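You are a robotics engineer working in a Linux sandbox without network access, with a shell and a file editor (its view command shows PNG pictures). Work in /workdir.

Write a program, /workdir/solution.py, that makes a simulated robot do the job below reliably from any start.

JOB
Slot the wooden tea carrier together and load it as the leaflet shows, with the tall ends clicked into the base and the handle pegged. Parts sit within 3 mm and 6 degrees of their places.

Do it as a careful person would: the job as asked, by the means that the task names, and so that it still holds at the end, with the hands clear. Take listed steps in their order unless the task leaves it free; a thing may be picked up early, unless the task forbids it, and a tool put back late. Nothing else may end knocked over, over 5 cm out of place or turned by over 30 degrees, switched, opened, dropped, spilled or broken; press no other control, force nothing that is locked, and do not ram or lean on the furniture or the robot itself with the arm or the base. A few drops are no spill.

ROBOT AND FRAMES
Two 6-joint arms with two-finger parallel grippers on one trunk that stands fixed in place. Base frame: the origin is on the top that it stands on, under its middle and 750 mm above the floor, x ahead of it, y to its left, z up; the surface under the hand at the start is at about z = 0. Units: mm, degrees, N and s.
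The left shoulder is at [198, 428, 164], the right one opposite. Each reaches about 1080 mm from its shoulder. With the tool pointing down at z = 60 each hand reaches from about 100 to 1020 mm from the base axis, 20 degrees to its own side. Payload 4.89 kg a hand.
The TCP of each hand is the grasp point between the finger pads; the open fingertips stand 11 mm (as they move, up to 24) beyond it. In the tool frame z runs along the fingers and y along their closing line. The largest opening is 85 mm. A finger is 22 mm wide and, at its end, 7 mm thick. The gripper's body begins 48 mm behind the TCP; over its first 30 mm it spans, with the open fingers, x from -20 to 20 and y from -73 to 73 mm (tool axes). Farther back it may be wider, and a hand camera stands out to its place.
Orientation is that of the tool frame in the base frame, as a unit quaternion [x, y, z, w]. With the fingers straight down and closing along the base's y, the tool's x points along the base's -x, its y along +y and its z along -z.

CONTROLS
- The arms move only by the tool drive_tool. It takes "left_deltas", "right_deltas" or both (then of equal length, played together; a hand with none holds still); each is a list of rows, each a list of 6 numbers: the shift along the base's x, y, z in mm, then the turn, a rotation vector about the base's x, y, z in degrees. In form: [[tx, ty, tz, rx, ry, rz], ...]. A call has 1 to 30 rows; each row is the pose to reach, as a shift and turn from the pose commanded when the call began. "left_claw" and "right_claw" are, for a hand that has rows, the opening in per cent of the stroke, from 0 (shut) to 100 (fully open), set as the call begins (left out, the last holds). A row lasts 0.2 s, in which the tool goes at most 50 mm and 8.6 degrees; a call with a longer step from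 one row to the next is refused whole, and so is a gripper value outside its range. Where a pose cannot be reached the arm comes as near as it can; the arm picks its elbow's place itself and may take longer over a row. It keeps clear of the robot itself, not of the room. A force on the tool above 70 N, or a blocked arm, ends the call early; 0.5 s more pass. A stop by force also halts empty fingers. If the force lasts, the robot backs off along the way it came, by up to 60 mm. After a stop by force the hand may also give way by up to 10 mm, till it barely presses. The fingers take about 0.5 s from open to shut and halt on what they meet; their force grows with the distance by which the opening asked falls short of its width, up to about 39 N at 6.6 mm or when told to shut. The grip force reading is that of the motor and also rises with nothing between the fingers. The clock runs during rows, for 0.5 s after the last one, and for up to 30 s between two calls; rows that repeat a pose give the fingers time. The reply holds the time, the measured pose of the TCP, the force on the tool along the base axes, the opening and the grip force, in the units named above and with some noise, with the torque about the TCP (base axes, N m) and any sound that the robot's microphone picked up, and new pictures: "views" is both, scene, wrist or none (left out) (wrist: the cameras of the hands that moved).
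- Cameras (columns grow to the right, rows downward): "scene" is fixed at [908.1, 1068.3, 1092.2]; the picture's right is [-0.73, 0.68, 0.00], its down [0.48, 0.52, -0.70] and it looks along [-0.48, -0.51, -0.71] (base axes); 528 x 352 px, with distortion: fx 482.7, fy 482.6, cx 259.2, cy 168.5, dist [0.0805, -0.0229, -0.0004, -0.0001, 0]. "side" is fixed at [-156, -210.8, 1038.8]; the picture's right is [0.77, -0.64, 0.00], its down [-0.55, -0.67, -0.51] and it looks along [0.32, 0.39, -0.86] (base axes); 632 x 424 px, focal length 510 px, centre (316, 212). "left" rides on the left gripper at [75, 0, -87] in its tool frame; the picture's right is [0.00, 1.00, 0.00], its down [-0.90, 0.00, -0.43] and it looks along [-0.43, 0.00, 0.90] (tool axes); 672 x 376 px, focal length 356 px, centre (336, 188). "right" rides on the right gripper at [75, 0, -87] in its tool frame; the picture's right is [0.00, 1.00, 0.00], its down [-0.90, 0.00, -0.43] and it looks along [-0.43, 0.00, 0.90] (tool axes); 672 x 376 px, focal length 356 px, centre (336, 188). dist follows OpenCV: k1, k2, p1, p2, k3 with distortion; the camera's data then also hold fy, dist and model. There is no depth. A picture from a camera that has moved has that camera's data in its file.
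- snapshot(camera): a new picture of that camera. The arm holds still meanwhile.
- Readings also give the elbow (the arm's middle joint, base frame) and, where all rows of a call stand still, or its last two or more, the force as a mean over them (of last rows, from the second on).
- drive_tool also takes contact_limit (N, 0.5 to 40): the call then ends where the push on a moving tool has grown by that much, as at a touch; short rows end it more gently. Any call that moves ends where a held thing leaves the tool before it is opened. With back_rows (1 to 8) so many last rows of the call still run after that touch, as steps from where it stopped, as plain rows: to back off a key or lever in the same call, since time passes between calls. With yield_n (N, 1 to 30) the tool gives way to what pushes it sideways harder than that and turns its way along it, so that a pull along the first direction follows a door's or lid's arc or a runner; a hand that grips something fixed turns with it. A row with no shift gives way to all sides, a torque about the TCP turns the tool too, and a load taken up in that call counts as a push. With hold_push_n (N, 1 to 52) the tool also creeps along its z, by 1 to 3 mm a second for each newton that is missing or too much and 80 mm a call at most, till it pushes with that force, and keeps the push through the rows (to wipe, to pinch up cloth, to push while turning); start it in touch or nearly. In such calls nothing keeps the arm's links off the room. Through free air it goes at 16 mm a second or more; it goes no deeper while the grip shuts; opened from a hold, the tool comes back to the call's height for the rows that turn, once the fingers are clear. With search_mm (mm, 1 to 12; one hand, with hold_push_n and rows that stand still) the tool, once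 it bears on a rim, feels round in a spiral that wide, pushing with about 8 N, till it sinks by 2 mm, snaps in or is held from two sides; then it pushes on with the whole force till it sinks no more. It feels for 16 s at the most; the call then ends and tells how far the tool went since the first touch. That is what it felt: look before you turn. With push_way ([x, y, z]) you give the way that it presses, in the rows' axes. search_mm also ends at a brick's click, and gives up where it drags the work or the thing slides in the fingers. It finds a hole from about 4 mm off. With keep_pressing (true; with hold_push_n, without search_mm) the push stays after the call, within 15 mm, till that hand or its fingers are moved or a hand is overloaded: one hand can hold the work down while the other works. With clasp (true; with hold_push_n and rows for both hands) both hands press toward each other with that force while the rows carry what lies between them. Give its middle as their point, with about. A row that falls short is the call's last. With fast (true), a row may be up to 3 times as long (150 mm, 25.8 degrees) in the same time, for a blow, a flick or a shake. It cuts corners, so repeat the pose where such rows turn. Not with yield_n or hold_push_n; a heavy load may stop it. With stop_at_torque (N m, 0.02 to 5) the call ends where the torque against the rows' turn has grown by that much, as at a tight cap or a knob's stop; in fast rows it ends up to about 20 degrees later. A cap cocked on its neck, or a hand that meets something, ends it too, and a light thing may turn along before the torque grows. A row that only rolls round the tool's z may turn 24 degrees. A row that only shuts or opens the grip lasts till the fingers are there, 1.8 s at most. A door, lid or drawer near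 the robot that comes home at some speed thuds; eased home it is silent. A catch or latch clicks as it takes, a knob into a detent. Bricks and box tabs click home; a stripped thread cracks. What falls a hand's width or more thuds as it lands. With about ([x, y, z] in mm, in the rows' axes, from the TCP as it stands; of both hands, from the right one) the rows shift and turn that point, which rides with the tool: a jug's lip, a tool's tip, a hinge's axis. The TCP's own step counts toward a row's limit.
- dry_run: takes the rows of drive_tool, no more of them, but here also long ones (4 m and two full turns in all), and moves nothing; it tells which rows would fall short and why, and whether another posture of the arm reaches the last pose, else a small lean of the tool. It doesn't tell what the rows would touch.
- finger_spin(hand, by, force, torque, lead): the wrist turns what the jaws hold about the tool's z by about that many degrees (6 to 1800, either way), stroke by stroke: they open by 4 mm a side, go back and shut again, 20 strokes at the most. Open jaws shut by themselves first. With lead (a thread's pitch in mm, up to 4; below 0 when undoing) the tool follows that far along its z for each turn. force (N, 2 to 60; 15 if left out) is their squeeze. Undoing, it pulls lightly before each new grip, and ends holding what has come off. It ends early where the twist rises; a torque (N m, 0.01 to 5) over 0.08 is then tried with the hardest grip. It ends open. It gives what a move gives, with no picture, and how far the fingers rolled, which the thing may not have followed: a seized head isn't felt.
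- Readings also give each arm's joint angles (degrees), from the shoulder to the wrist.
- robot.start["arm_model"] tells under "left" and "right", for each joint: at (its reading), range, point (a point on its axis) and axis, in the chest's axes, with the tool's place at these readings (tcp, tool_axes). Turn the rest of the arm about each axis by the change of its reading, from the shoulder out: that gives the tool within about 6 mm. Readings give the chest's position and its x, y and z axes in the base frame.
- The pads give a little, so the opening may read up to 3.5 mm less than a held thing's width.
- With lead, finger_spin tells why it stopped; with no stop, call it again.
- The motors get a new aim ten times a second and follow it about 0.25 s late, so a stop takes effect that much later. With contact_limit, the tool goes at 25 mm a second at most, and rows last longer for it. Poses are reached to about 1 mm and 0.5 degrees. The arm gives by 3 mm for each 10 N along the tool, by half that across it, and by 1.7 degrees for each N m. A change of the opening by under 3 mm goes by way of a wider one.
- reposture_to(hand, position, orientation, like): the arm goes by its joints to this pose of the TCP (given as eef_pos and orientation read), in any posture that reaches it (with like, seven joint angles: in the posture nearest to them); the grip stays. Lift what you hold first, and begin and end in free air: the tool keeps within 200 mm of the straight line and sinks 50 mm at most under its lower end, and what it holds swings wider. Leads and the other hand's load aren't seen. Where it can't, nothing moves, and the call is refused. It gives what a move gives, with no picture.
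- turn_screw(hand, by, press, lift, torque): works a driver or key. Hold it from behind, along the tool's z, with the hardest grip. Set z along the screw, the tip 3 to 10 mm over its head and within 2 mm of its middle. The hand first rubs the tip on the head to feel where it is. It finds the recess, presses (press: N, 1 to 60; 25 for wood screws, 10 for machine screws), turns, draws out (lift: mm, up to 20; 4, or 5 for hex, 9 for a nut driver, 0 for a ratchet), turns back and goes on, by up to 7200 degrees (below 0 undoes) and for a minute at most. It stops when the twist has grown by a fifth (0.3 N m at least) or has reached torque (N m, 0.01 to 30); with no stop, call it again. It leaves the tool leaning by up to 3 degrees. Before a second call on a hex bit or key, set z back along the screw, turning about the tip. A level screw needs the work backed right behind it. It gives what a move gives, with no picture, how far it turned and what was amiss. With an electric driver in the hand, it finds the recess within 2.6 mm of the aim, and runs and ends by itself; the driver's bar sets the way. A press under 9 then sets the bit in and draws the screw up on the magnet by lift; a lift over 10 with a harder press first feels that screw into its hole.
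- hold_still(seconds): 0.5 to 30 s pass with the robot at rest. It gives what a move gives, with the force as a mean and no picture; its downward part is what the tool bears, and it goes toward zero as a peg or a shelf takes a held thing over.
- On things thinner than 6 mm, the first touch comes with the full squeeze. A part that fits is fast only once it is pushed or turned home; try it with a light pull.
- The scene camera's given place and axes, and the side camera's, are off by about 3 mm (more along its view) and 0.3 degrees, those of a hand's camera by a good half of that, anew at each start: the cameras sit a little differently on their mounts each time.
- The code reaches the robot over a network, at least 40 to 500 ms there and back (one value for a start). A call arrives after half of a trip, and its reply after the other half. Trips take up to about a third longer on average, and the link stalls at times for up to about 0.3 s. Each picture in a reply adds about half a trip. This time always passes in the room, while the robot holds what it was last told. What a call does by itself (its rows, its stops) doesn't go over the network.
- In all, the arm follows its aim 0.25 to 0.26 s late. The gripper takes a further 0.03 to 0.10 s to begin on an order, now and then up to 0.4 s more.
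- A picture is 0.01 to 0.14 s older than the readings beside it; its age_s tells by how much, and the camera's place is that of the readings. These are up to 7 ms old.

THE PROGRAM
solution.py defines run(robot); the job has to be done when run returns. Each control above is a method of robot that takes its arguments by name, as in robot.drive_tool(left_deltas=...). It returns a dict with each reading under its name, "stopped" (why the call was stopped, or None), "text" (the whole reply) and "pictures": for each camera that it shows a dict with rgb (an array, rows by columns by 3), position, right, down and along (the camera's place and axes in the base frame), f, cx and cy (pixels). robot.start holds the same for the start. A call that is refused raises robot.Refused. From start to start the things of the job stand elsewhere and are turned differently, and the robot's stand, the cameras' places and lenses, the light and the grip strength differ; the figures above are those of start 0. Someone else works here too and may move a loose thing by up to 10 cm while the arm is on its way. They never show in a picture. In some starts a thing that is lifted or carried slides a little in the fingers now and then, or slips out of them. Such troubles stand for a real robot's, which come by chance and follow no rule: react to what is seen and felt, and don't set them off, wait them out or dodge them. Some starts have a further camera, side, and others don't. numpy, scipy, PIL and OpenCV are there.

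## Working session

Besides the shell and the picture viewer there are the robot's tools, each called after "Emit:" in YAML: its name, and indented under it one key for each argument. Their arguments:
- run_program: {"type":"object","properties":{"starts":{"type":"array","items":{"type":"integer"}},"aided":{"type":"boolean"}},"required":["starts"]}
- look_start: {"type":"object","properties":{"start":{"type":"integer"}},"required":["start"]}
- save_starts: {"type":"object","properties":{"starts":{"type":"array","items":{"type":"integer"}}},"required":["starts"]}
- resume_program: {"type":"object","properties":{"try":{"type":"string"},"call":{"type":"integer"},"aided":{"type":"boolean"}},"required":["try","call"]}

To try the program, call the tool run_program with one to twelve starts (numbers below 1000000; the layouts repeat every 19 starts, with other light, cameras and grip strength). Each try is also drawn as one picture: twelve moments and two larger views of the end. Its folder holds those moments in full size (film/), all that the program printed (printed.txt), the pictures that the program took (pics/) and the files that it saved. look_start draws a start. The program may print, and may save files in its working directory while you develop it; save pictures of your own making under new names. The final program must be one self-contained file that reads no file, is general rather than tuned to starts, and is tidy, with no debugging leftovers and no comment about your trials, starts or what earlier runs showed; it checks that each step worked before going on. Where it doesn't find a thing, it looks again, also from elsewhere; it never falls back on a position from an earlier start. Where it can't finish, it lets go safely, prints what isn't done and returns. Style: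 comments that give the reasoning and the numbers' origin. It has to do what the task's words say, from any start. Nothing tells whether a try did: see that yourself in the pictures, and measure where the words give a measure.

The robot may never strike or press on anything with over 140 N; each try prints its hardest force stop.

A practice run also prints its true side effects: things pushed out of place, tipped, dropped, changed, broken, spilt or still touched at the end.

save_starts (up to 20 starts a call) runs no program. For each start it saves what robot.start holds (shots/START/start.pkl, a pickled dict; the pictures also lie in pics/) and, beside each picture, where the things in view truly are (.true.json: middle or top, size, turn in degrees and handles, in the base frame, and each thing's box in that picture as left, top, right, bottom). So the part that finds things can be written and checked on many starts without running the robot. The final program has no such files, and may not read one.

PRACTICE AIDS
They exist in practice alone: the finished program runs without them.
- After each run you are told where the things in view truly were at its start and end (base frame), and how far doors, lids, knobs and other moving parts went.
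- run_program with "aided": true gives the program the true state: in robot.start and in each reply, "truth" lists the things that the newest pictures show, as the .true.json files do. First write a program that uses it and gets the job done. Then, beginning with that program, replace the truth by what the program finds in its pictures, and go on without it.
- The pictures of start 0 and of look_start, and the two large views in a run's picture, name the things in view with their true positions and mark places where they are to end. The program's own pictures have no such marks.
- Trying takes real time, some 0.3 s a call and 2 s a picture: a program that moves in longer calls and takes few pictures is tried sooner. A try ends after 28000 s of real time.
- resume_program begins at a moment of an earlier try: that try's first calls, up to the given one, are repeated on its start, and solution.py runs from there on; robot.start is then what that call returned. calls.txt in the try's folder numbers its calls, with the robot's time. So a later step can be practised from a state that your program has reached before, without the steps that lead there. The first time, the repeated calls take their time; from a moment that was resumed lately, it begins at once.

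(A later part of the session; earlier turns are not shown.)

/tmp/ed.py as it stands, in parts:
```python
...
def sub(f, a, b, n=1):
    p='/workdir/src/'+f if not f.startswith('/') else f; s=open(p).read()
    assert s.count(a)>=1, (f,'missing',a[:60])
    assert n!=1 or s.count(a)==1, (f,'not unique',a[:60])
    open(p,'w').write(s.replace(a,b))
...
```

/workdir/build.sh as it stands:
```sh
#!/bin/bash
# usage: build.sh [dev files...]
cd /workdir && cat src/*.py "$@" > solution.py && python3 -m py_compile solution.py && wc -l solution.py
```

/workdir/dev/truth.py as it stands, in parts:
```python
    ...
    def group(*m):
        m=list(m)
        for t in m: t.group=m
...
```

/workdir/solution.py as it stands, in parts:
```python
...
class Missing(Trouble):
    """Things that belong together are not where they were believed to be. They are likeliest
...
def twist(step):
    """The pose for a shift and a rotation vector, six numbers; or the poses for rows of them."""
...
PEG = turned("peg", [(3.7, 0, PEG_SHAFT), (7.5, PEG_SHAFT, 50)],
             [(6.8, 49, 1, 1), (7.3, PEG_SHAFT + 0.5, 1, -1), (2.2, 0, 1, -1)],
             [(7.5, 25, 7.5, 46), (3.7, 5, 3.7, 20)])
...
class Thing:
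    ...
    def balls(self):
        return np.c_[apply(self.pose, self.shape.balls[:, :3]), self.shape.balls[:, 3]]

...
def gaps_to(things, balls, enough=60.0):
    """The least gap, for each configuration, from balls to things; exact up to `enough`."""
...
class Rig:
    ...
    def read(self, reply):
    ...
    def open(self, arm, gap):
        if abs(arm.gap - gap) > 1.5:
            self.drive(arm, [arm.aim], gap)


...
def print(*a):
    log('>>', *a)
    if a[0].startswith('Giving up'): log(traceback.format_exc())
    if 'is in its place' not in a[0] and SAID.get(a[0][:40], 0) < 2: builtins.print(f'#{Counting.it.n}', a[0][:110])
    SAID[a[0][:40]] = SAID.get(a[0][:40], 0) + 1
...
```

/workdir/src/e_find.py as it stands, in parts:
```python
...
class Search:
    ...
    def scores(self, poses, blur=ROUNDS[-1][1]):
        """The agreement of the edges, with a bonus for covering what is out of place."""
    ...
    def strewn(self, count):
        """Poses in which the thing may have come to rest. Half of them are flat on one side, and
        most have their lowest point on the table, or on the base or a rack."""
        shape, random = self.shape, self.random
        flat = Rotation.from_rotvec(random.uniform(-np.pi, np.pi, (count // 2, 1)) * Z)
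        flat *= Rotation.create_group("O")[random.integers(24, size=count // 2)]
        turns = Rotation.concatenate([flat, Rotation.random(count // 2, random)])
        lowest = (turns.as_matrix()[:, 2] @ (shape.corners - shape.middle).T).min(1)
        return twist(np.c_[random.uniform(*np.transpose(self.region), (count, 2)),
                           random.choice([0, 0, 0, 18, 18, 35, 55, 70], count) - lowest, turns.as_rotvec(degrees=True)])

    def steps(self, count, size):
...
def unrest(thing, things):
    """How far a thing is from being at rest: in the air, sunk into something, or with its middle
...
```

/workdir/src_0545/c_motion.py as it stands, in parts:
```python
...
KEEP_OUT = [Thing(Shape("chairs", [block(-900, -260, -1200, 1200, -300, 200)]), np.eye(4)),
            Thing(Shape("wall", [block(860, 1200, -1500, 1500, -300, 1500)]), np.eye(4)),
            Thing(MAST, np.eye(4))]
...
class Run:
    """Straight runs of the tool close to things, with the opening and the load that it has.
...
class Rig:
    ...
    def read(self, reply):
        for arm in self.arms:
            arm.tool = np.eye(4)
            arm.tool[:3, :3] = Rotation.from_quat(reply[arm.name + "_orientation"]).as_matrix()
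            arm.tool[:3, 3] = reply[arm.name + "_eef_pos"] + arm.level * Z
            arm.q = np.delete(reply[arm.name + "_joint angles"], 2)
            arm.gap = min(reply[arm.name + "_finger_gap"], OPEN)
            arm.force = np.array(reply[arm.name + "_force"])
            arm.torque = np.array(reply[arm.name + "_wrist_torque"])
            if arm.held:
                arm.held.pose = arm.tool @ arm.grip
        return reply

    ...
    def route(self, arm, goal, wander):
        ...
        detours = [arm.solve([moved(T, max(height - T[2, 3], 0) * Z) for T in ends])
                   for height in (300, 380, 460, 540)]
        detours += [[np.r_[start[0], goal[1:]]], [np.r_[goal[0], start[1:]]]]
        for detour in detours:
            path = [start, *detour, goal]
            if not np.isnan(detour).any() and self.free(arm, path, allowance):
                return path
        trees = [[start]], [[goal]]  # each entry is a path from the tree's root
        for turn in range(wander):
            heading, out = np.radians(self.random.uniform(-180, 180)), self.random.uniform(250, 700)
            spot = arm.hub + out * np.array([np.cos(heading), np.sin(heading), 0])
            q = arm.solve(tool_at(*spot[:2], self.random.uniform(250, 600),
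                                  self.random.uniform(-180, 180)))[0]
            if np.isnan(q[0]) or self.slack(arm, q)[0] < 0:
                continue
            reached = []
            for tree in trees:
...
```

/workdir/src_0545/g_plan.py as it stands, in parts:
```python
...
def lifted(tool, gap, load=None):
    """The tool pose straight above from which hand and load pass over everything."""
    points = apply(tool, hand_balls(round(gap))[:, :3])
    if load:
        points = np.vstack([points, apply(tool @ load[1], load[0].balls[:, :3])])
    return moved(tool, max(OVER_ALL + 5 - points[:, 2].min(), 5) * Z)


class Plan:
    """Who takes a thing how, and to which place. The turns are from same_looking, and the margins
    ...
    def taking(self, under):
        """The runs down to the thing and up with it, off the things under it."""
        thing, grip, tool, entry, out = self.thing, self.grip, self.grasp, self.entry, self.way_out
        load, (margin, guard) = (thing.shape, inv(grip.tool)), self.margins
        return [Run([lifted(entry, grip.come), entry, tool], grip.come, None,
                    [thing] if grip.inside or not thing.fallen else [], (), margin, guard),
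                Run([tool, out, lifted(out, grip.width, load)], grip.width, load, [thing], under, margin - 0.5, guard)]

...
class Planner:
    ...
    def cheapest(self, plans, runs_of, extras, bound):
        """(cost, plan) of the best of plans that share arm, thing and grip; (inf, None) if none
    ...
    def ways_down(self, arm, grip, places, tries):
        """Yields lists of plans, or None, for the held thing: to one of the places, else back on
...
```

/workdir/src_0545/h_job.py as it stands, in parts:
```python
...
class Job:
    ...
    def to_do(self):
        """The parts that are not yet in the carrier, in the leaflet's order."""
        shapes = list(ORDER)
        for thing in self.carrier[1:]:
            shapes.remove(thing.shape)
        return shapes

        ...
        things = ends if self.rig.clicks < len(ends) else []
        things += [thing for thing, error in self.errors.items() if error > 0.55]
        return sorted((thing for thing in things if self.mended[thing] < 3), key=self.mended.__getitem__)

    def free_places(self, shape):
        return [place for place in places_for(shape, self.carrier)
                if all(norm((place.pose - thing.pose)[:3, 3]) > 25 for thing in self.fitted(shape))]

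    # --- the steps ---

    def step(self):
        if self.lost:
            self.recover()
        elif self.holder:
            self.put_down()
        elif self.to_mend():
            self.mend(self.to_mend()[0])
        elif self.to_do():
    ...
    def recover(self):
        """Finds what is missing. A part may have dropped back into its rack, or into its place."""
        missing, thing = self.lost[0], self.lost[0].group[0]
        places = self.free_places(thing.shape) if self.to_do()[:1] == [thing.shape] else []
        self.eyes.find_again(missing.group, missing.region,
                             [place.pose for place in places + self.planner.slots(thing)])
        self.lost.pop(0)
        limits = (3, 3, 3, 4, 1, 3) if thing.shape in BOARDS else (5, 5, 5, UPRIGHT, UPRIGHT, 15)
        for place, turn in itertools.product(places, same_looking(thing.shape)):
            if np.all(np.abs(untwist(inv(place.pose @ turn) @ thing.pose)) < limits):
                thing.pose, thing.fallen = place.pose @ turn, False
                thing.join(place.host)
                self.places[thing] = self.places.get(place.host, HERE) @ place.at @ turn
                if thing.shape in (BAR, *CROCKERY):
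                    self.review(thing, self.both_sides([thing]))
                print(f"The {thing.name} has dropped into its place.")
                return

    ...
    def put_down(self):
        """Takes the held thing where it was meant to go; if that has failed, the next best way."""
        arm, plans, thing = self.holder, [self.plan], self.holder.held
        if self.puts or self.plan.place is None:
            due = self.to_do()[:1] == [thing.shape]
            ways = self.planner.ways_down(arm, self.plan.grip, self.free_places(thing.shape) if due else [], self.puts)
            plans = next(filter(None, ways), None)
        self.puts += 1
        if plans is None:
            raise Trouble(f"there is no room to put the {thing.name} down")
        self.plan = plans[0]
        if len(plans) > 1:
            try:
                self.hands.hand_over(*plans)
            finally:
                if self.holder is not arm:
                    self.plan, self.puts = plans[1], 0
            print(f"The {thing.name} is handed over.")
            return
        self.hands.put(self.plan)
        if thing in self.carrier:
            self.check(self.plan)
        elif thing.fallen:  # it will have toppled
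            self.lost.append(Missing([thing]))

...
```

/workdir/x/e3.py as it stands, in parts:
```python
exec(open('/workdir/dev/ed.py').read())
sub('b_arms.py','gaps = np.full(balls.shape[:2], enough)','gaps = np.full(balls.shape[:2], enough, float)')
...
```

```bash
cd /workdir; cat src/g_plan.py; awk 'length>118{print FILENAME":"FNR": "length}' src/*.py
```

```text
# ---------------------------------------------------------------------------------------------
# Choosing a hand and a grip for a move from the table to a place
# ---------------------------------------------------------------------------------------------

LEAN_COSTS = {0: 0, 15: 6, 30: 14, 45: 24, 60: 36, 75: 50}
SLANT = 50.0  # how far a hand goes along its fingers where it cannot come straight down

# Margins to things and to the robot for picking up. Next to a column, the robot's own guard has the
# last word. To what has fallen the fingers may brush past other things, for they go by feel.
ROOMY, NEAR_ROBOT, BRUSHING = (1.5, ROBOT_MARGIN), (1.5, 18.0), (-1.5, 18.0)


class Grip:
    """The tool's pose in a thing's frame, the width between the pads there, and the openings
    to come and to go with. The cheaper grips are preferred.

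    With `slant` the hand comes along its fingers; with `inside` one of them goes into the thing.
    A `rough` grip does for picking up, but not for fitting.
    """

    def __init__(self, cost, tool, width, come, go, slant=False, inside=False, rough=False):
        self.cost, self.tool, self.width, self.come, self.go = cost, tool, width, come, go
        self.slant, self.inside, self.rough = slant, inside, rough


def leans(most):
    """(cost, lean) up to the given one, either way."""
    return [(cost, side * lean) for lean, cost in LEAN_COSTS.items() if lean <= most
            for side in ((1, -1) if lean else (1,))]


def pinch(x, y, yaw, lean, floor, top, width):
    """The tool pose that has the pads' lowest corner at the height `floor`, and the part of
    the 22 mm pads that is below `top` centred on (x, y)."""
    side, rise = np.sign(lean) or 1, (top - floor) / 2
    sine, cosine = np.sin(np.radians(abs(lean))), np.cos(np.radians(lean))
    # Where the pads' section at half that height begins and ends, from the corner toward the wrist.
    ends = (max(-rise * cosine / (sine + 1e-9), (rise * sine - 22) / cosine), rise * sine / cosine)
    tool = tool_at(0, 0, 0, 0, lean)
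    corner = apply(tool, (11 * side, 0, fingertip(width)))
    return pose(x, y, 0, yaw) @ moved(tool, (side * np.mean(ends), 0, floor) - corner)


@functools.cache
def grips_for(shape):
    """The grips by which a part can be fitted."""
    def on_board(floor, places):
        return [Grip(cost + abs(x) / 4, pinch(x, 0, yaw, lean, floor, floor + 30, 8), 8, 24, 16)
                for x in places for yaw in (0, 180) for cost, lean in leans(30)]

    def on_wall(radius, top, width):
        """One finger inside. Its flat pad bridges the wall's curve, which adds 2.7 mm."""
        return [Grip(cost + extra, pinch(0, radius - width / 2, yaw, lean, top - depth, top, width),
                     width, 22, 13, inside=True)
                for extra, depth in ((0, 18), (3, 13)) for yaw in (0, 180) for cost, lean in leans(15)]

    def across(extra, floor, top, width, x=0, yaw=0, room=18):
        return [Grip(extra + cost, pinch(x, 0, yaw, lean, floor, top, width), width, width + room, width + 9)
                for cost, lean in leans(60)]

    def by_tips(floor, top, width):
        """Keeps the hand as far as can be from what stands behind the thing."""
        return [Grip(20 + cost, pinch(-5 * np.sign(lean), 0, 0, lean, floor, top, width), width,
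                     width + 18, width + 9, slant=True) for cost, lean in leans(75) if abs(lean) >= 45]

    if shape is TALL_END:  # the pads bear above and below the window
        return on_board(94, [0])
    if shape is CROSS:     # the tips stay 8 mm above the rack
        return on_board(21, [0, -37, 37])
    if shape in (CENTRE, RAIL):
        return on_board(18, [0, -12, 12] + ([-76, 76] if shape is RAIL else []))
    if shape is BAR:       # by the 31 mm that stay outside the tall end, or by the middle
        return [Grip(cost + extra, pinch(x, 0, yaw, lean, floor, 14, 18), 18, 34, 28)
                for extra, floor in ((0, -2), (10, 2))  # on its rack, or on the table
                for x in (-137, 0) for yaw in (0, 180) for cost, lean in leans(30)]
    if shape is PEG:       # off the pads' middle, which else would rub on the tall end
        # A hand that takes a lying peg leans one way then, and the other way at the hole.
        lying = [Grip(40 + abs(lean - 45), inv(LYING) @ pinch(4, 0, yaw, side * lean, 1.5, 15, 15), 15, 30, 24)
                 for yaw, side in ((0, -1), (180, 1)) for lean in (45, 35, 55)]
        return across(0, 27, 50, 15, -3) + across(0, 27, 50, 15, 3) + by_tips(27, 50, 15) + lying
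    if shape is CUP:       # fingers round a cup would meet the tall end or the bar
        return on_wall(27.5, 68, 5.9) + across(10, 47, 68, 55) + by_tips(47, 68, 55)
    if shape is POT:
        return on_wall(27, 58, 6.2) + across(10, 37, 58, 54) + by_tips(37, 58, 54)
    if shape is CREAMER:   # beside the spout; at an angle, and opened less, where it is tight
        return [grip for yaw in (0, 180) for turn in (0, -22, 22, -44, 44)
                for grip in across(abs(turn) / 3, 53, 74, 43, yaw=yaw + turn, room=18 - abs(turn) / 5.5)]
    return across(0, 12.5, 27, 15) + by_tips(12.5, 27, 15)


def swept(tools, gap):
    """Half of the hand's balls at each of the tool poses."""
    balls = hand_balls(round(gap))[::2]
    return np.vstack([np.c_[apply(tool, balls[:, :3]), balls[:, 3]] for tool in tools])


@functools.cache
def takers(shape):
    """The proper grips with their turns, and the hand's balls for each."""
    options = list(itertools.product(grips_for(shape), same_looking(shape)[::3 if shape.round else 1]))
    balls = [swept([turn @ grip.tool], grip.come) for grip, turn in options]
    return options, np.array([np.resize(some, (max(map(len, balls)), 4)) for some in balls])


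def hands_apart(shape, tool, gap):
    """(gap, grip, turn) for the proper grips that leave room for a hand that holds the thing
    at `tool` and then draws back; the cheapest first."""
    options, balls = takers(shape)
    gaps = gaps_between(balls, swept([tool, tool @ pose(z=-SLANT)], gap))
    return sorted(((gap, *option) for gap, option in zip(gaps, options) if gap > ROBOT_MARGIN + 4),
                  key=lambda option: option[1].cost - min(option[0], 50))


def sites_on(shape):
    """Where a thing that has fallen can be pinched: a frame whose y is the line on which the pads
    shut, the width there, how far the tips may reach past that line, and a cost."""
    length, _, height = shape.high
    if shape.round:
        waists = {CUP: ((52, 55), (34, 53), (14, 47)), POT: ((44, 54), (29, 54), (14, 54)),
                  CREAMER: ((60, 43), (16, 53)), LID: ((19, 15), (6, 54)), PEG: ((37, 15), (10, 7.4))}[shape]
        turns = range(0, 180 if shape is CREAMER else 1, 30)
        # From end to end, and off the pads' middle, for one that has rolled up against something.
        return ([(pose(z=z, yaw=yaw), width, (9, 4), 0) for z, width in waists for yaw in turns]
                + [(pose(z=height / 2, yaw=yaw, roll=90), height, (9, 4), 20) for yaw in turns])
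    if shape is BAR:
        return [(pose(x, 0, 7, roll=roll), width, (5,), x / 10) for x in (0, 45, 90, 135)
                for roll, width in ((0, 18), (90, 14))]
    # One that lies flat offers only its edges, 8 mm high; the tips then stay 2 mm above its bed.
    places, edge = np.linspace(0, length - 12, 7), min(height, 52)
    sites = [(pose(x, 0, z), 8, (10,), x / 10) for x in places[::2] for z in (10, edge - 10)]
    sites += [(pose(x, 0, edge / 2, roll=90), edge, (2,), x / 10) for x in places]
    return sites + [(pose(z=113, yaw=90), 48, (2,), 0), (pose(z=WINDOW), 8, (20,), 0)] * (shape is TALL_END)


@functools.cache
def rough_grips(shape):
    """Grips from all sides, for a thing that has fallen."""
    grips = []
    for site, width, bites, cost in sites_on(shape):
        endwise = shape.round and abs(site[2, 1]) > 0.9
        for yaw, lean, aside, bite in itertools.product(
                (0, 180), [0] if endwise else range(0, 360, 15), (0, -6, 6) if endwise else [0], bites):
            tool = site @ tool_at(0, 0, 0, yaw, lean) @ pose(aside, 0, bite - fingertip(width))
            balls = Arm.carried_balls(tool[None], width + 10)[0][0]
            if np.min(shape.distance(balls[:, :3]) - balls[:, 3]) > 2:
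                # What stands firm is set upright if it is held from its top; else it is handed over.
                upright = (shape in (BAR, *CROCKERY) and tool[2, 2] < -0.4 and abs(tool[2, 1]) < 0.5
                           and np.min(balls[:, 2] - balls[:, 3]) > (-3 if shape is BAR else 4))
                room = 0 if upright else max([0] + [gap for gap, _, _ in hands_apart(shape, tool, width + 18)])
                total = cost + abs(aside) + 2 * (bites[0] - bite) + (0 if upright else 20 + 1.5 * max(55 - room, 0))
                for extra, come in ((0, min(width + 18, OPEN)), (15, width + 8)):
                    grips.append(Grip(total + extra, tool, width, come, come, slant=True, rough=True))
    return grips


def touches():
    """Shut fingers on a tall end's top, as grips; some stand aside for a peg's head."""
    return [Grip(cost, pinch(0, y, yaw, lean, 134, 135, 0), 0, 0, 0) for yaw in (0, 90, 180, 270)
            for y, most in ((0, 30), (5, 0)) for cost, lean in leans(most)]


@functools.cache
def same_looking(shape):
    """The turns after which a thing is as it was."""
    if shape is CREAMER:
        return HERE[None]
    return np.array([pose(yaw=yaw) for yaw in range(0, 360, 15 if shape.round else 180)])


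class Place:
    """A part's pose on its host and the poses on its way there, in the host's frame. It may be
    let go `drop` mm above."""

    def __init__(self, host, at, way, cost=0, drop=0):
        self.host, self.at, self.way, self.cost, self.drop = host, at, way, cost, drop

    @property
    def pose(self):
        return self.host.pose @ self.at


def lifted(tool, gap, load=None):
    """The tool pose straight above from which hand and load pass over everything."""
    points = apply(tool, hand_balls(round(gap))[:, :3])
    if load:
        points = np.vstack([points, apply(tool @ load[1], load[0].balls[:, :3])])
    return moved(tool, max(OVER_ALL + 5 - points[:, 2].min(), 5) * Z)


class Plan:
    """Who takes a thing how, and to which place. The turns are from same_looking, and the margins
    are for taking it."""

    def __init__(self, arm, thing, grip, turn_in=HERE, place=None, turn_out=HERE, margins=ROOMY):
        self.arm, self.thing, self.grip = arm, thing, grip
        self.turn_in, self.place, self.turn_out = turn_in, place, turn_out
        self.slant = grip.slant or tilt_of(thing.pose) > UPRIGHT
        self.margins = margins

    @property
    def grasp(self):
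        return self.thing.pose @ self.turn_in @ self.grip.tool

    @property
    def entry(self):
        """The tool's pose just short of the thing."""
        if self.slant:
            return self.grasp @ pose(z=-SLANT)
        tips = apply(self.grasp, hand_balls(round(self.grip.come))[:, :3])[:, 2].min()
        return moved(self.grasp, (self.thing.balls[:, 2].max() + 18 - tips) * Z)

    @property
    def way_out(self):
        """Where the tool takes the thing slowly. What has dropped in from above comes out that way."""
        return moved(self.grasp, SLANT * Z) if self.thing.fallen else self.entry

    @property
    def goal(self):
        return self.place.pose @ self.turn_out

    @property
    def hold(self):
        """The thing's pose in the tool frame: as measured once it is held."""
        return self.arm.grip if self.arm.held else inv(self.grip.tool)

    def way(self):
        """The thing's poses from the start of its way to the place."""
        return [self.place.host.pose @ T @ self.turn_out for T in (*self.place.way, self.place.at)]

    def tools(self):
        return [T @ inv(self.hold) for T in self.way()]

    def taking(self, under):
        """The runs down to the thing and up with it, off the things under it."""
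        thing, grip, tool, entry, out = self.thing, self.grip, self.grasp, self.entry, self.way_out
        load, (margin, guard) = (thing.shape, inv(grip.tool)), self.margins
        return [Run([lifted(entry, grip.come), entry, tool], grip.come, None,
                    [thing] if grip.inside or not thing.fallen else [], (), margin, guard),
                Run([tool, out, lifted(out, grip.width, load)], grip.width, load, [thing], under, margin - 0.5, guard)]

    def putting(self):
        """The runs into the place and away from it."""
        *way, end = self.tools()
        end, load = moved(end, self.place.drop * Z), (self.thing.shape, self.hold)
        return [Run([lifted(way[0], self.grip.width, load), *way, end], self.grip.width, load,
                    [self.thing], self.place.host.group, margin=1.5),
                Run([end, lifted(end, self.grip.go)], self.grip.go, gripped=[self.thing], margin=1.5)]


class Planner:
    """Finds the cheapest plans, away from the tool poses at which an arm has had trouble."""

    def __init__(self, rig):
        self.rig, self.shunned, self.margins = rig, [], ROOMY

    def cheapest(self, plans, runs_of, extras, bound):
        """(cost, plan) of the best of plans that share arm, thing and grip; (inf, None) if none
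        is below the bound. Short joint moves are preferred, and room to spare."""
        def tightness(slack):
            return np.where(slack < rig.least_slack(arm), np.inf, 2.5 * np.maximum(8 - slack, 0))

        rig, arm, best = self.rig, plans[0].arm, (np.inf, None)
        post, runs = rig.post(rig.other(arm)), [runs_of(plan) for plan in plans]
        ends = [first.poses[-1] for first, _ in runs]
        angles = arm.solve(ends)
        costs = extras + 0.02 * norm(angles - arm.q) + 0.03 * np.maximum(np.abs(angles[:, 5]) - 120, 0)
        for tool in (tool for who, tool in self.shunned if who is arm):
            costs += [np.interp(norm(delta(tool, end)), (0, 25, 100, 150), (60, 20, 10, 0)) for end in ends]
        # The pose in which the two runs meet tells the least that each plan can cost.
        least, live = np.full(len(plans), np.inf), costs < bound
        if live.any():
            slack = np.min([rig.slack(arm, angles[live], run, post) for run in runs[0]], 0)
            least[live] = costs[live] + tightness(slack)
        for k in np.argsort(least):
            if least[k] >= min(bound, best[0] - 3):
                break
            cost = costs[k] + tightness(rig.room_for(arm, runs[k], post))
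            if cost < min(bound, best[0]) and any(True for _ in rig.rests_for(arm, runs[k])):
                best = cost, plans[k]
        return best

    def best_put(self, arm, thing, grip, places, bound=np.inf):
        plans = [Plan(arm, thing, grip, HERE, place, turn) for place in places
                 for turn in same_looking(thing.shape)]
        return self.cheapest(plans, Plan.putting, np.array([plan.place.cost for plan in plans]), bound)

    def choose(self, things, places, bound=np.inf, grips_of=grips_for):
        """The cheapest plan that takes one of the things to one of the places, or None. Without
        places, it is a plan that just picks the thing up."""
        rig, best = self.rig, None
        under = {thing: rig.touching(thing) for thing in things}
        options = [(grip, thing) for thing in things for grip in grips_of(thing.shape)]
        for grip, thing in sorted(options, key=lambda option: option[0].cost):
            turns = same_looking(thing.shape)
            grasps = thing.pose @ turns @ grip.tool
            slants = np.degrees(np.arccos(np.clip(-grasps[:, 2, 2], -1, 1)))
            extras = grip.cost + np.where(slants < 80, thing.fallen * slants / 4, np.inf)
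            free = extras < bound
            if free.any():  # most grips fail by the hand alone, which is soon checked
                others = [GROUND] + [other for other in rig.things if other is not thing]
                free[free] = gaps_to(others, Arm.carried_balls(grasps[free], grip.come)[0], 2) > self.margins[0] - 1
            for arm in rig.arms if free.any() else ():
                cost, plan = self.cheapest([Plan(arm, thing, grip, turn, margins=self.margins) for turn in turns[free]],
                                           lambda plan: plan.taking(under[thing]), extras[free], bound)
                more, put = self.best_put(arm, thing, grip, places, bound - cost) if plan and places else (0, plan)
                if put:
                    plan.place, plan.turn_out = put.place, put.turn_out
                    bound, best = cost + more, plan
        return best

    def meeting(self, giver, grip, places):
        """Plans for one hand to hold its thing out in free air, and for the other to take it from
        there to one of the places; or None."""
        rig, taker, thing, own = self.rig, self.rig.other(giver), giver.held, inv(giver.grip)
        poses = twist(np.c_[rig.random.uniform((230, -200, 270), (380, 200, 380), (6000, 3)),
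                            Rotation.random(6000, rig.random).as_rotvec(degrees=True)]) @ pose(*-thing.shape.middle)
        first = giver.solve(poses @ own)
        for _, proper, turn in hands_apart(thing.shape, own, grip.come)[:10]:
            take = self.best_put(taker, thing, proper, places)[1]
            if take is None:
                continue
            take.turn_in, take.slant = turn, True
            second = taker.solve(poses @ turn @ proper.tool)
            # Both hands should point down as nearly as they can, with the wrists far from their ends.
            costs = (60 * np.maximum((poses @ own)[:, 2, 2], (poses @ turn @ proper.tool)[:, 2, 2])
                     + 0.1 * (np.abs(first[:, 5]) + np.abs(second[:, 5])) + 0.03 * norm(first - giver.q))
            for k in np.argsort(costs)[:min(40, np.isfinite(costs).sum())]:
                out, tool = poses[k] @ own, poses[k] @ turn @ proper.tool
                giving = Run([out @ pose(z=-SLANT), out], grip.come, margin=TRAVEL_MARGIN)
                taking = Run([tool @ pose(z=-2 * SLANT), tool], proper.come, margin=TRAVEL_MARGIN)
                if (rig.room_for(giver, [giving], taker.bare_balls(second[k], proper.come)[0]) > 2
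                        and rig.room_for(taker, [taking], giver.bare_balls(first[k], grip.come)[0]) > 2
                        and rig.slack(giver, first[k], partner=rig.post(taker))[0] > 10):
                    return Plan(giver, thing, grip, place=Place(GROUND, poses[k], [poses[k]])), take
        return None

    def in_place(self, thing, host, at, grips):
        """A plan to grasp a thing where it stands and take it to a pose on its host, or None."""
        place, least, best = Place(host, at, [inv(host.pose) @ thing.pose]), np.inf, None
        for grip, arm in itertools.product(sorted(grips, key=lambda grip: grip.cost), self.rig.arms):
            cost, plan = self.best_put(arm, thing, grip, [place], least - grip.cost)
            if plan:
                plan.turn_in = plan.turn_out
                least, best = cost + grip.cost, plan
        return best

    def slots(self, thing):
        """The free places for a board or the bar on its rack."""
        if thing.shape is BAR:
            return [Place(rack, pose(z=BAR_REST), [pose(z=BAR_REST + 20)])
                    for rack in self.rig.things if rack.shape is BAR_RACK]
        return [Place(rack, at, [moved(at, 26 * Z), moved(at, 18 * Z)])
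                for kit in KITS for shape, at in kit.members[1:] if shape is thing.shape
                for rack in self.rig.things if rack.shape is kit.shape
                if all(abs((inv(rack.pose) @ other.pose)[1, 3] - at[1, 3]) > 10 for other in rack.group[1:])]

    def spots(self, thing, posture=HERE, count=8):
        """Places on the open table, well within both arms' reach, where a thing can be set down."""
        shape, rig = thing.shape, self.rig
        others = [other for other in rig.things + KEEP_OUT if other is not thing]
        grid = np.array([(x, y, 0) for x in range(120, 581, 20) for y in range(-500, 601, 20)], float)
        near, far = np.sort([norm(grid[:, :2] - arm.hub[:2]) for arm in rig.arms], 0)
        reach = 0.2 * np.maximum(280 - near, 0) + 0.05 * np.maximum(far - 850, 0) + 0.01 * norm(grid - thing.middle)
        posture = moved(posture, -np.r_[apply(posture, shape.middle)[:2], apply(posture, shape.corners)[:, 2].min()])
        some = shape.balls[::1 + len(shape.balls) // 24]
        places, drop = [], 4 if shape is BAR or tilt_of(posture) > 1 else 0  # the fingers may reach lower
        for yaw in [0] if len(same_looking(shape)) > 2 and tilt_of(posture) < 1 else range(0, 360, 45):
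            centres = grid[:, None] + apply(pose(yaw=yaw) @ posture, some[:, :3])
            room = gaps_to(others, np.insert(centres, 3, some[:, 3], 2), 80)
            costs = np.where(room < 12, np.inf, 0.3 * np.maximum(70 - room, 0) + reach)
            for _ in range(count):
                k = costs.argmin()
                if np.isfinite(costs[k]):
                    at = pose(*grid[k], yaw) @ posture
                    places.append(Place(GROUND, at, [moved(at, 20 * Z)], costs[k], drop))
                    costs[norm(grid - grid[k]) < 110] = np.inf
        return places

    def relay(self, thing, places, bound, grips_of):
        """A plan to a spot on the table from which another grip or hand can take a thing on."""
        spots, start = self.spots(thing), thing.pose
        for _ in range(4):
            plan = self.choose([thing], spots, bound, grips_of) if spots else None
            if plan is None:
                return None
            thing.pose = plan.goal
            onward = self.choose([thing], places, bound)
            thing.pose = start
            if onward:
                return plan
            spots.remove(plan.place)
        return None

    def ways_up(self, things, places, bound):
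        """Yields plans, or None, to take one of the things toward one of the places: the simplest
        first, and what has fallen before the rest, since it may be in the way."""
        for thing in (thing for thing in things if thing.fallen):
            yield self.choose([thing], places, bound)
            yield self.choose([thing], None, bound, rough_grips)
        standing = [thing for thing in things if not thing.fallen]
        yield self.choose(standing, places, bound)
        for grips_of in (grips_for, rough_grips):
            yield from (self.relay(thing, places, bound, grips_of) for thing in standing if thing.shape not in BOARDS)

    def ways_down(self, arm, grip, places, tries):
        """Yields lists of plans, or None, for the held thing: to one of the places, else back on
        its rack or on the table to be taken anew, else to the other hand. At last it is just laid
        down with the fingers pointing at the table."""
        def put(places):
            plan = self.best_put(arm, thing, grip, places)[1] if places else None
            return plan and [plan]

        thing = arm.held
        if tries < 2 and not grip.rough:
            yield put(places)
        if abs(grip.tool[2, 1]) < 0.5:  # else one finger would be under it
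            yield put(self.slots(thing))
            yield put([] if thing.shape in BOARDS else self.spots(thing))
        if tries < 4 and places:
            yield self.meeting(arm, grip, places)
        yield put(self.spots(thing, FINGERS_DOWN @ arm.grip))
src/c_motion.py:163: 123
src/e_find.py:347: 120
src/e_find.py:422: 119
src/f_eyes.py:110: 120
src/f_eyes.py:236: 121
src/g_plan.py:241: 119
src/g_plan.py:305: 120
src/h_job.py:478: 120
src/h_job.py:546: 119
```

```bash
cd /workdir; ./build.sh; python3 - <<'E'
import ast,re,collections
s=open('solution.py').read(); t=ast.parse(s)
loads=collections.Counter(); stores=collections.Counter()
for n in ast.walk(t):
    if isinstance(n,ast.Name): (loads if isinstance(n.ctx,ast.Load) else stores)[n.id]+=1
    elif isinstance(n,ast.Attribute): (loads if isinstance(n.ctx,ast.Load) else stores)[n.attr]+=1
    elif isinstance(n,(ast.FunctionDef,ast.ClassDef)): stores[n.name]+=1
    elif isinstance(n,ast.alias): stores[n.asname or n.name]+=1
print('never read:',[k for k in stores if not loads[k]])
# unused args / locals per function
for f in ast.walk(t):
    if isinstance(f,ast.FunctionDef):
        L={n.id for n in ast.walk(f) if isinstance(n,ast.Name) and isinstance(n.ctx,ast.Load)}
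        S={n.id for n in ast.walk(f) if isinstance(n,ast.Name) and isinstance(n.ctx,ast.Store)}|{a.arg for a in f.args.args}
        u=S-L-{'_','self'}
        if u: print(f.name,u)
E
awk 'length>118{print FILENAME":"FNR": "$0}' src/*.py; grep -n -i -E "trial|\bstart [0-9]|earlier run|debug|TODO|open\(|pickle|truth" solution.py
```

```text
3124 solution.py
never read: ['_', 'force', 'torque']
route {'turn'}
src/c_motion.py:163:         return [other for other in self.things + KEEP_OUT if gaps_to([other], thing.balls[None])[0] < 4 + 3 * thing.fallen]
src/e_find.py:347:                            random.choice([0, 0, 0, 18, 18, 35, 55, 70], count) - lowest, turns.as_rotvec(degrees=True)])
src/e_find.py:422:             merit = agreed + search.scores(body.frame[None])[0] + 0.1 * likely - 0.015 * min(unrest(thing, things), 15)
src/f_eyes.py:110:         for alone, (_, arm, tool) in itertools.product((True, False), sorted(tried, key=lambda option: -option[0])[:8]):
src/f_eyes.py:236:         distances = (240, 300, 400) if group[0].shape is PEG else (300, 350, 420) if group[0].shape.round else (400, 460)
src/g_plan.py:241:                 Run([tool, out, lifted(out, grip.width, load)], grip.width, load, [thing], under, margin - 0.5, guard)]
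src/g_plan.py:305:                 cost, plan = self.cheapest([Plan(arm, thing, grip, turn, margins=self.margins) for turn in turns[free]],
src/h_job.py:478:             raise Missing((fallen or things)[0].group, f"no hand can bring the {shape.name} to its place as it is seen")
src/h_job.py:546:             ways = self.planner.ways_down(arm, self.plan.grip, self.free_places(thing.shape) if due else [], self.puts)
1002:    def open(self, arm, gap):
1733:UPRIGHT = 8.0  # the tilt up to which a thing may in truth stand straight
2490:        rig.open(arm, plan.grip.come)
2514:            rig.open(arm, grip.come)
2533:        rig.open(taker, take.grip.come)
2549:        rig.open(giver, give.grip.come)
2723:        rig.open(arm, plan.grip.go)
```

```bash
cd /workdir; python3 - <<'E'
exec(open('/workdir/dev/ed.py').read())
sub('c_motion.py','''            arm.force = np.array(reply[arm.name + "_force"])
            arm.torque = np.array(reply[arm.name + "_wrist_torque"])
''','')
sub('c_motion.py','for turn in range(wander):','for _ in range(wander):')
sub('c_motion.py','''        return [other for other in self.things + KEEP_OUT if gaps_to([other], thing.balls[None])[0] < 4 + 3 * thing.fallen]
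''','''        near = 7 if thing.fallen else 4
        return [other for other in self.things + KEEP_OUT if gaps_to([other], thing.balls[None])[0] < near]
''')
sub('e_find.py','''        return twist(np.c_[random.uniform(*np.transpose(self.region), (count, 2)),
                           random.choice([0, 0, 0, 18, 18, 35, 55, 70], count) - lowest, turns.as_rotvec(degrees=True)])
''','''        places = random.uniform(*np.transpose(self.region), (count, 2))
        beds = random.choice([0, 0, 0, 18, 18, 35, 55, 70], count)
        return twist(np.c_[places, beds - lowest, turns.as_rotvec(degrees=True)])
''')
sub('e_find.py','''            merit = agreed + search.scores(body.frame[None])[0] + 0.1 * likely - 0.015 * min(unrest(thing, things), 15)
            results.append((merit, agreed, thing.pose))
''','''            merit = agreed + search.scores(body.frame[None])[0] + 0.1 * likely
            results.append((merit - 0.015 * min(unrest(thing, things), 15), agreed, thing.pose))
''')
sub('f_eyes.py','''        for alone, (_, arm, tool) in itertools.product((True, False), sorted(tried, key=lambda option: -option[0])[:8]):
''','''        tried.sort(key=lambda option: -option[0])
        for alone, (_, arm, tool) in itertools.product((True, False), tried[:8]):
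''')
sub('f_eyes.py','''        distances = (240, 300, 400) if group[0].shape is PEG else (300, 350, 420) if group[0].shape.round else (400, 460)
''','''        shape = group[0].shape
        distances = (240, 300, 400) if shape is PEG else (300, 350, 420) if shape.round else (400, 460)
''')
sub('f_eyes.py','the tilt up to which a thing may in truth stand straight','a thing that seems tilted by less is taken to stand straight')
sub('g_plan.py','''                Run([tool, out, lifted(out, grip.width, load)], grip.width, load, [thing], under, margin - 0.5, guard)]
''','''                Run([tool, out, lifted(out, grip.width, load)], grip.width, load,
                    [thing], under, margin - 0.5, guard)]
''')
sub('g_plan.py','''                cost, plan = self.cheapest([Plan(arm, thing, grip, turn, margins=self.margins) for turn in turns[free]],
                                           lambda plan: plan.taking(under[thing]), extras[free], bound)
''','''                plans = [Plan(arm, thing, grip, turn, margins=self.margins) for turn in turns[free]]
                cost, plan = self.cheapest(plans, lambda plan: plan.taking(under[thing]), extras[free], bound)
''')
sub('h_job.py','''            raise Missing((fallen or things)[0].group, f"no hand can bring the {shape.name} to its place as it is seen")
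''','''            raise Missing((fallen or things)[0].group,
                          f"no hand can bring the {shape.name} to its place as it is seen")
''')
sub('h_job.py','''            due = self.to_do()[:1] == [thing.shape]
            ways = self.planner.ways_down(arm, self.plan.grip, self.free_places(thing.shape) if due else [], self.puts)
            plans = next(filter(None, ways), None)
''','''            ways = self.planner.ways_down(arm, self.plan.grip, self.due_places(thing), self.puts)
            plans = next(filter(None, ways), None)
''')
sub('h_job.py','''        places = self.free_places(thing.shape) if self.to_do()[:1] == [thing.shape] else []
        self.eyes.find_again''','''        places = self.due_places(thing)
        self.eyes.find_again''')
sub('h_job.py','''    # --- the steps ---
''','''    def due_places(self, thing):
        """The free places of a thing if it is its turn; else none."""
        return self.free_places(thing.shape) if self.to_do()[:1] == [thing.shape] else []

    # --- the steps ---
''')
E
awk 'length>118{print FILENAME":"FNR": "$0}' src/*.py; grep -n "\.force\|\.torque" src/*.py dev/log.py; ./build.sh; rm -rf src_0610; cp -r src src_0610; cp solution.py cand_0610.py
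```

```text
3131 solution.py
```

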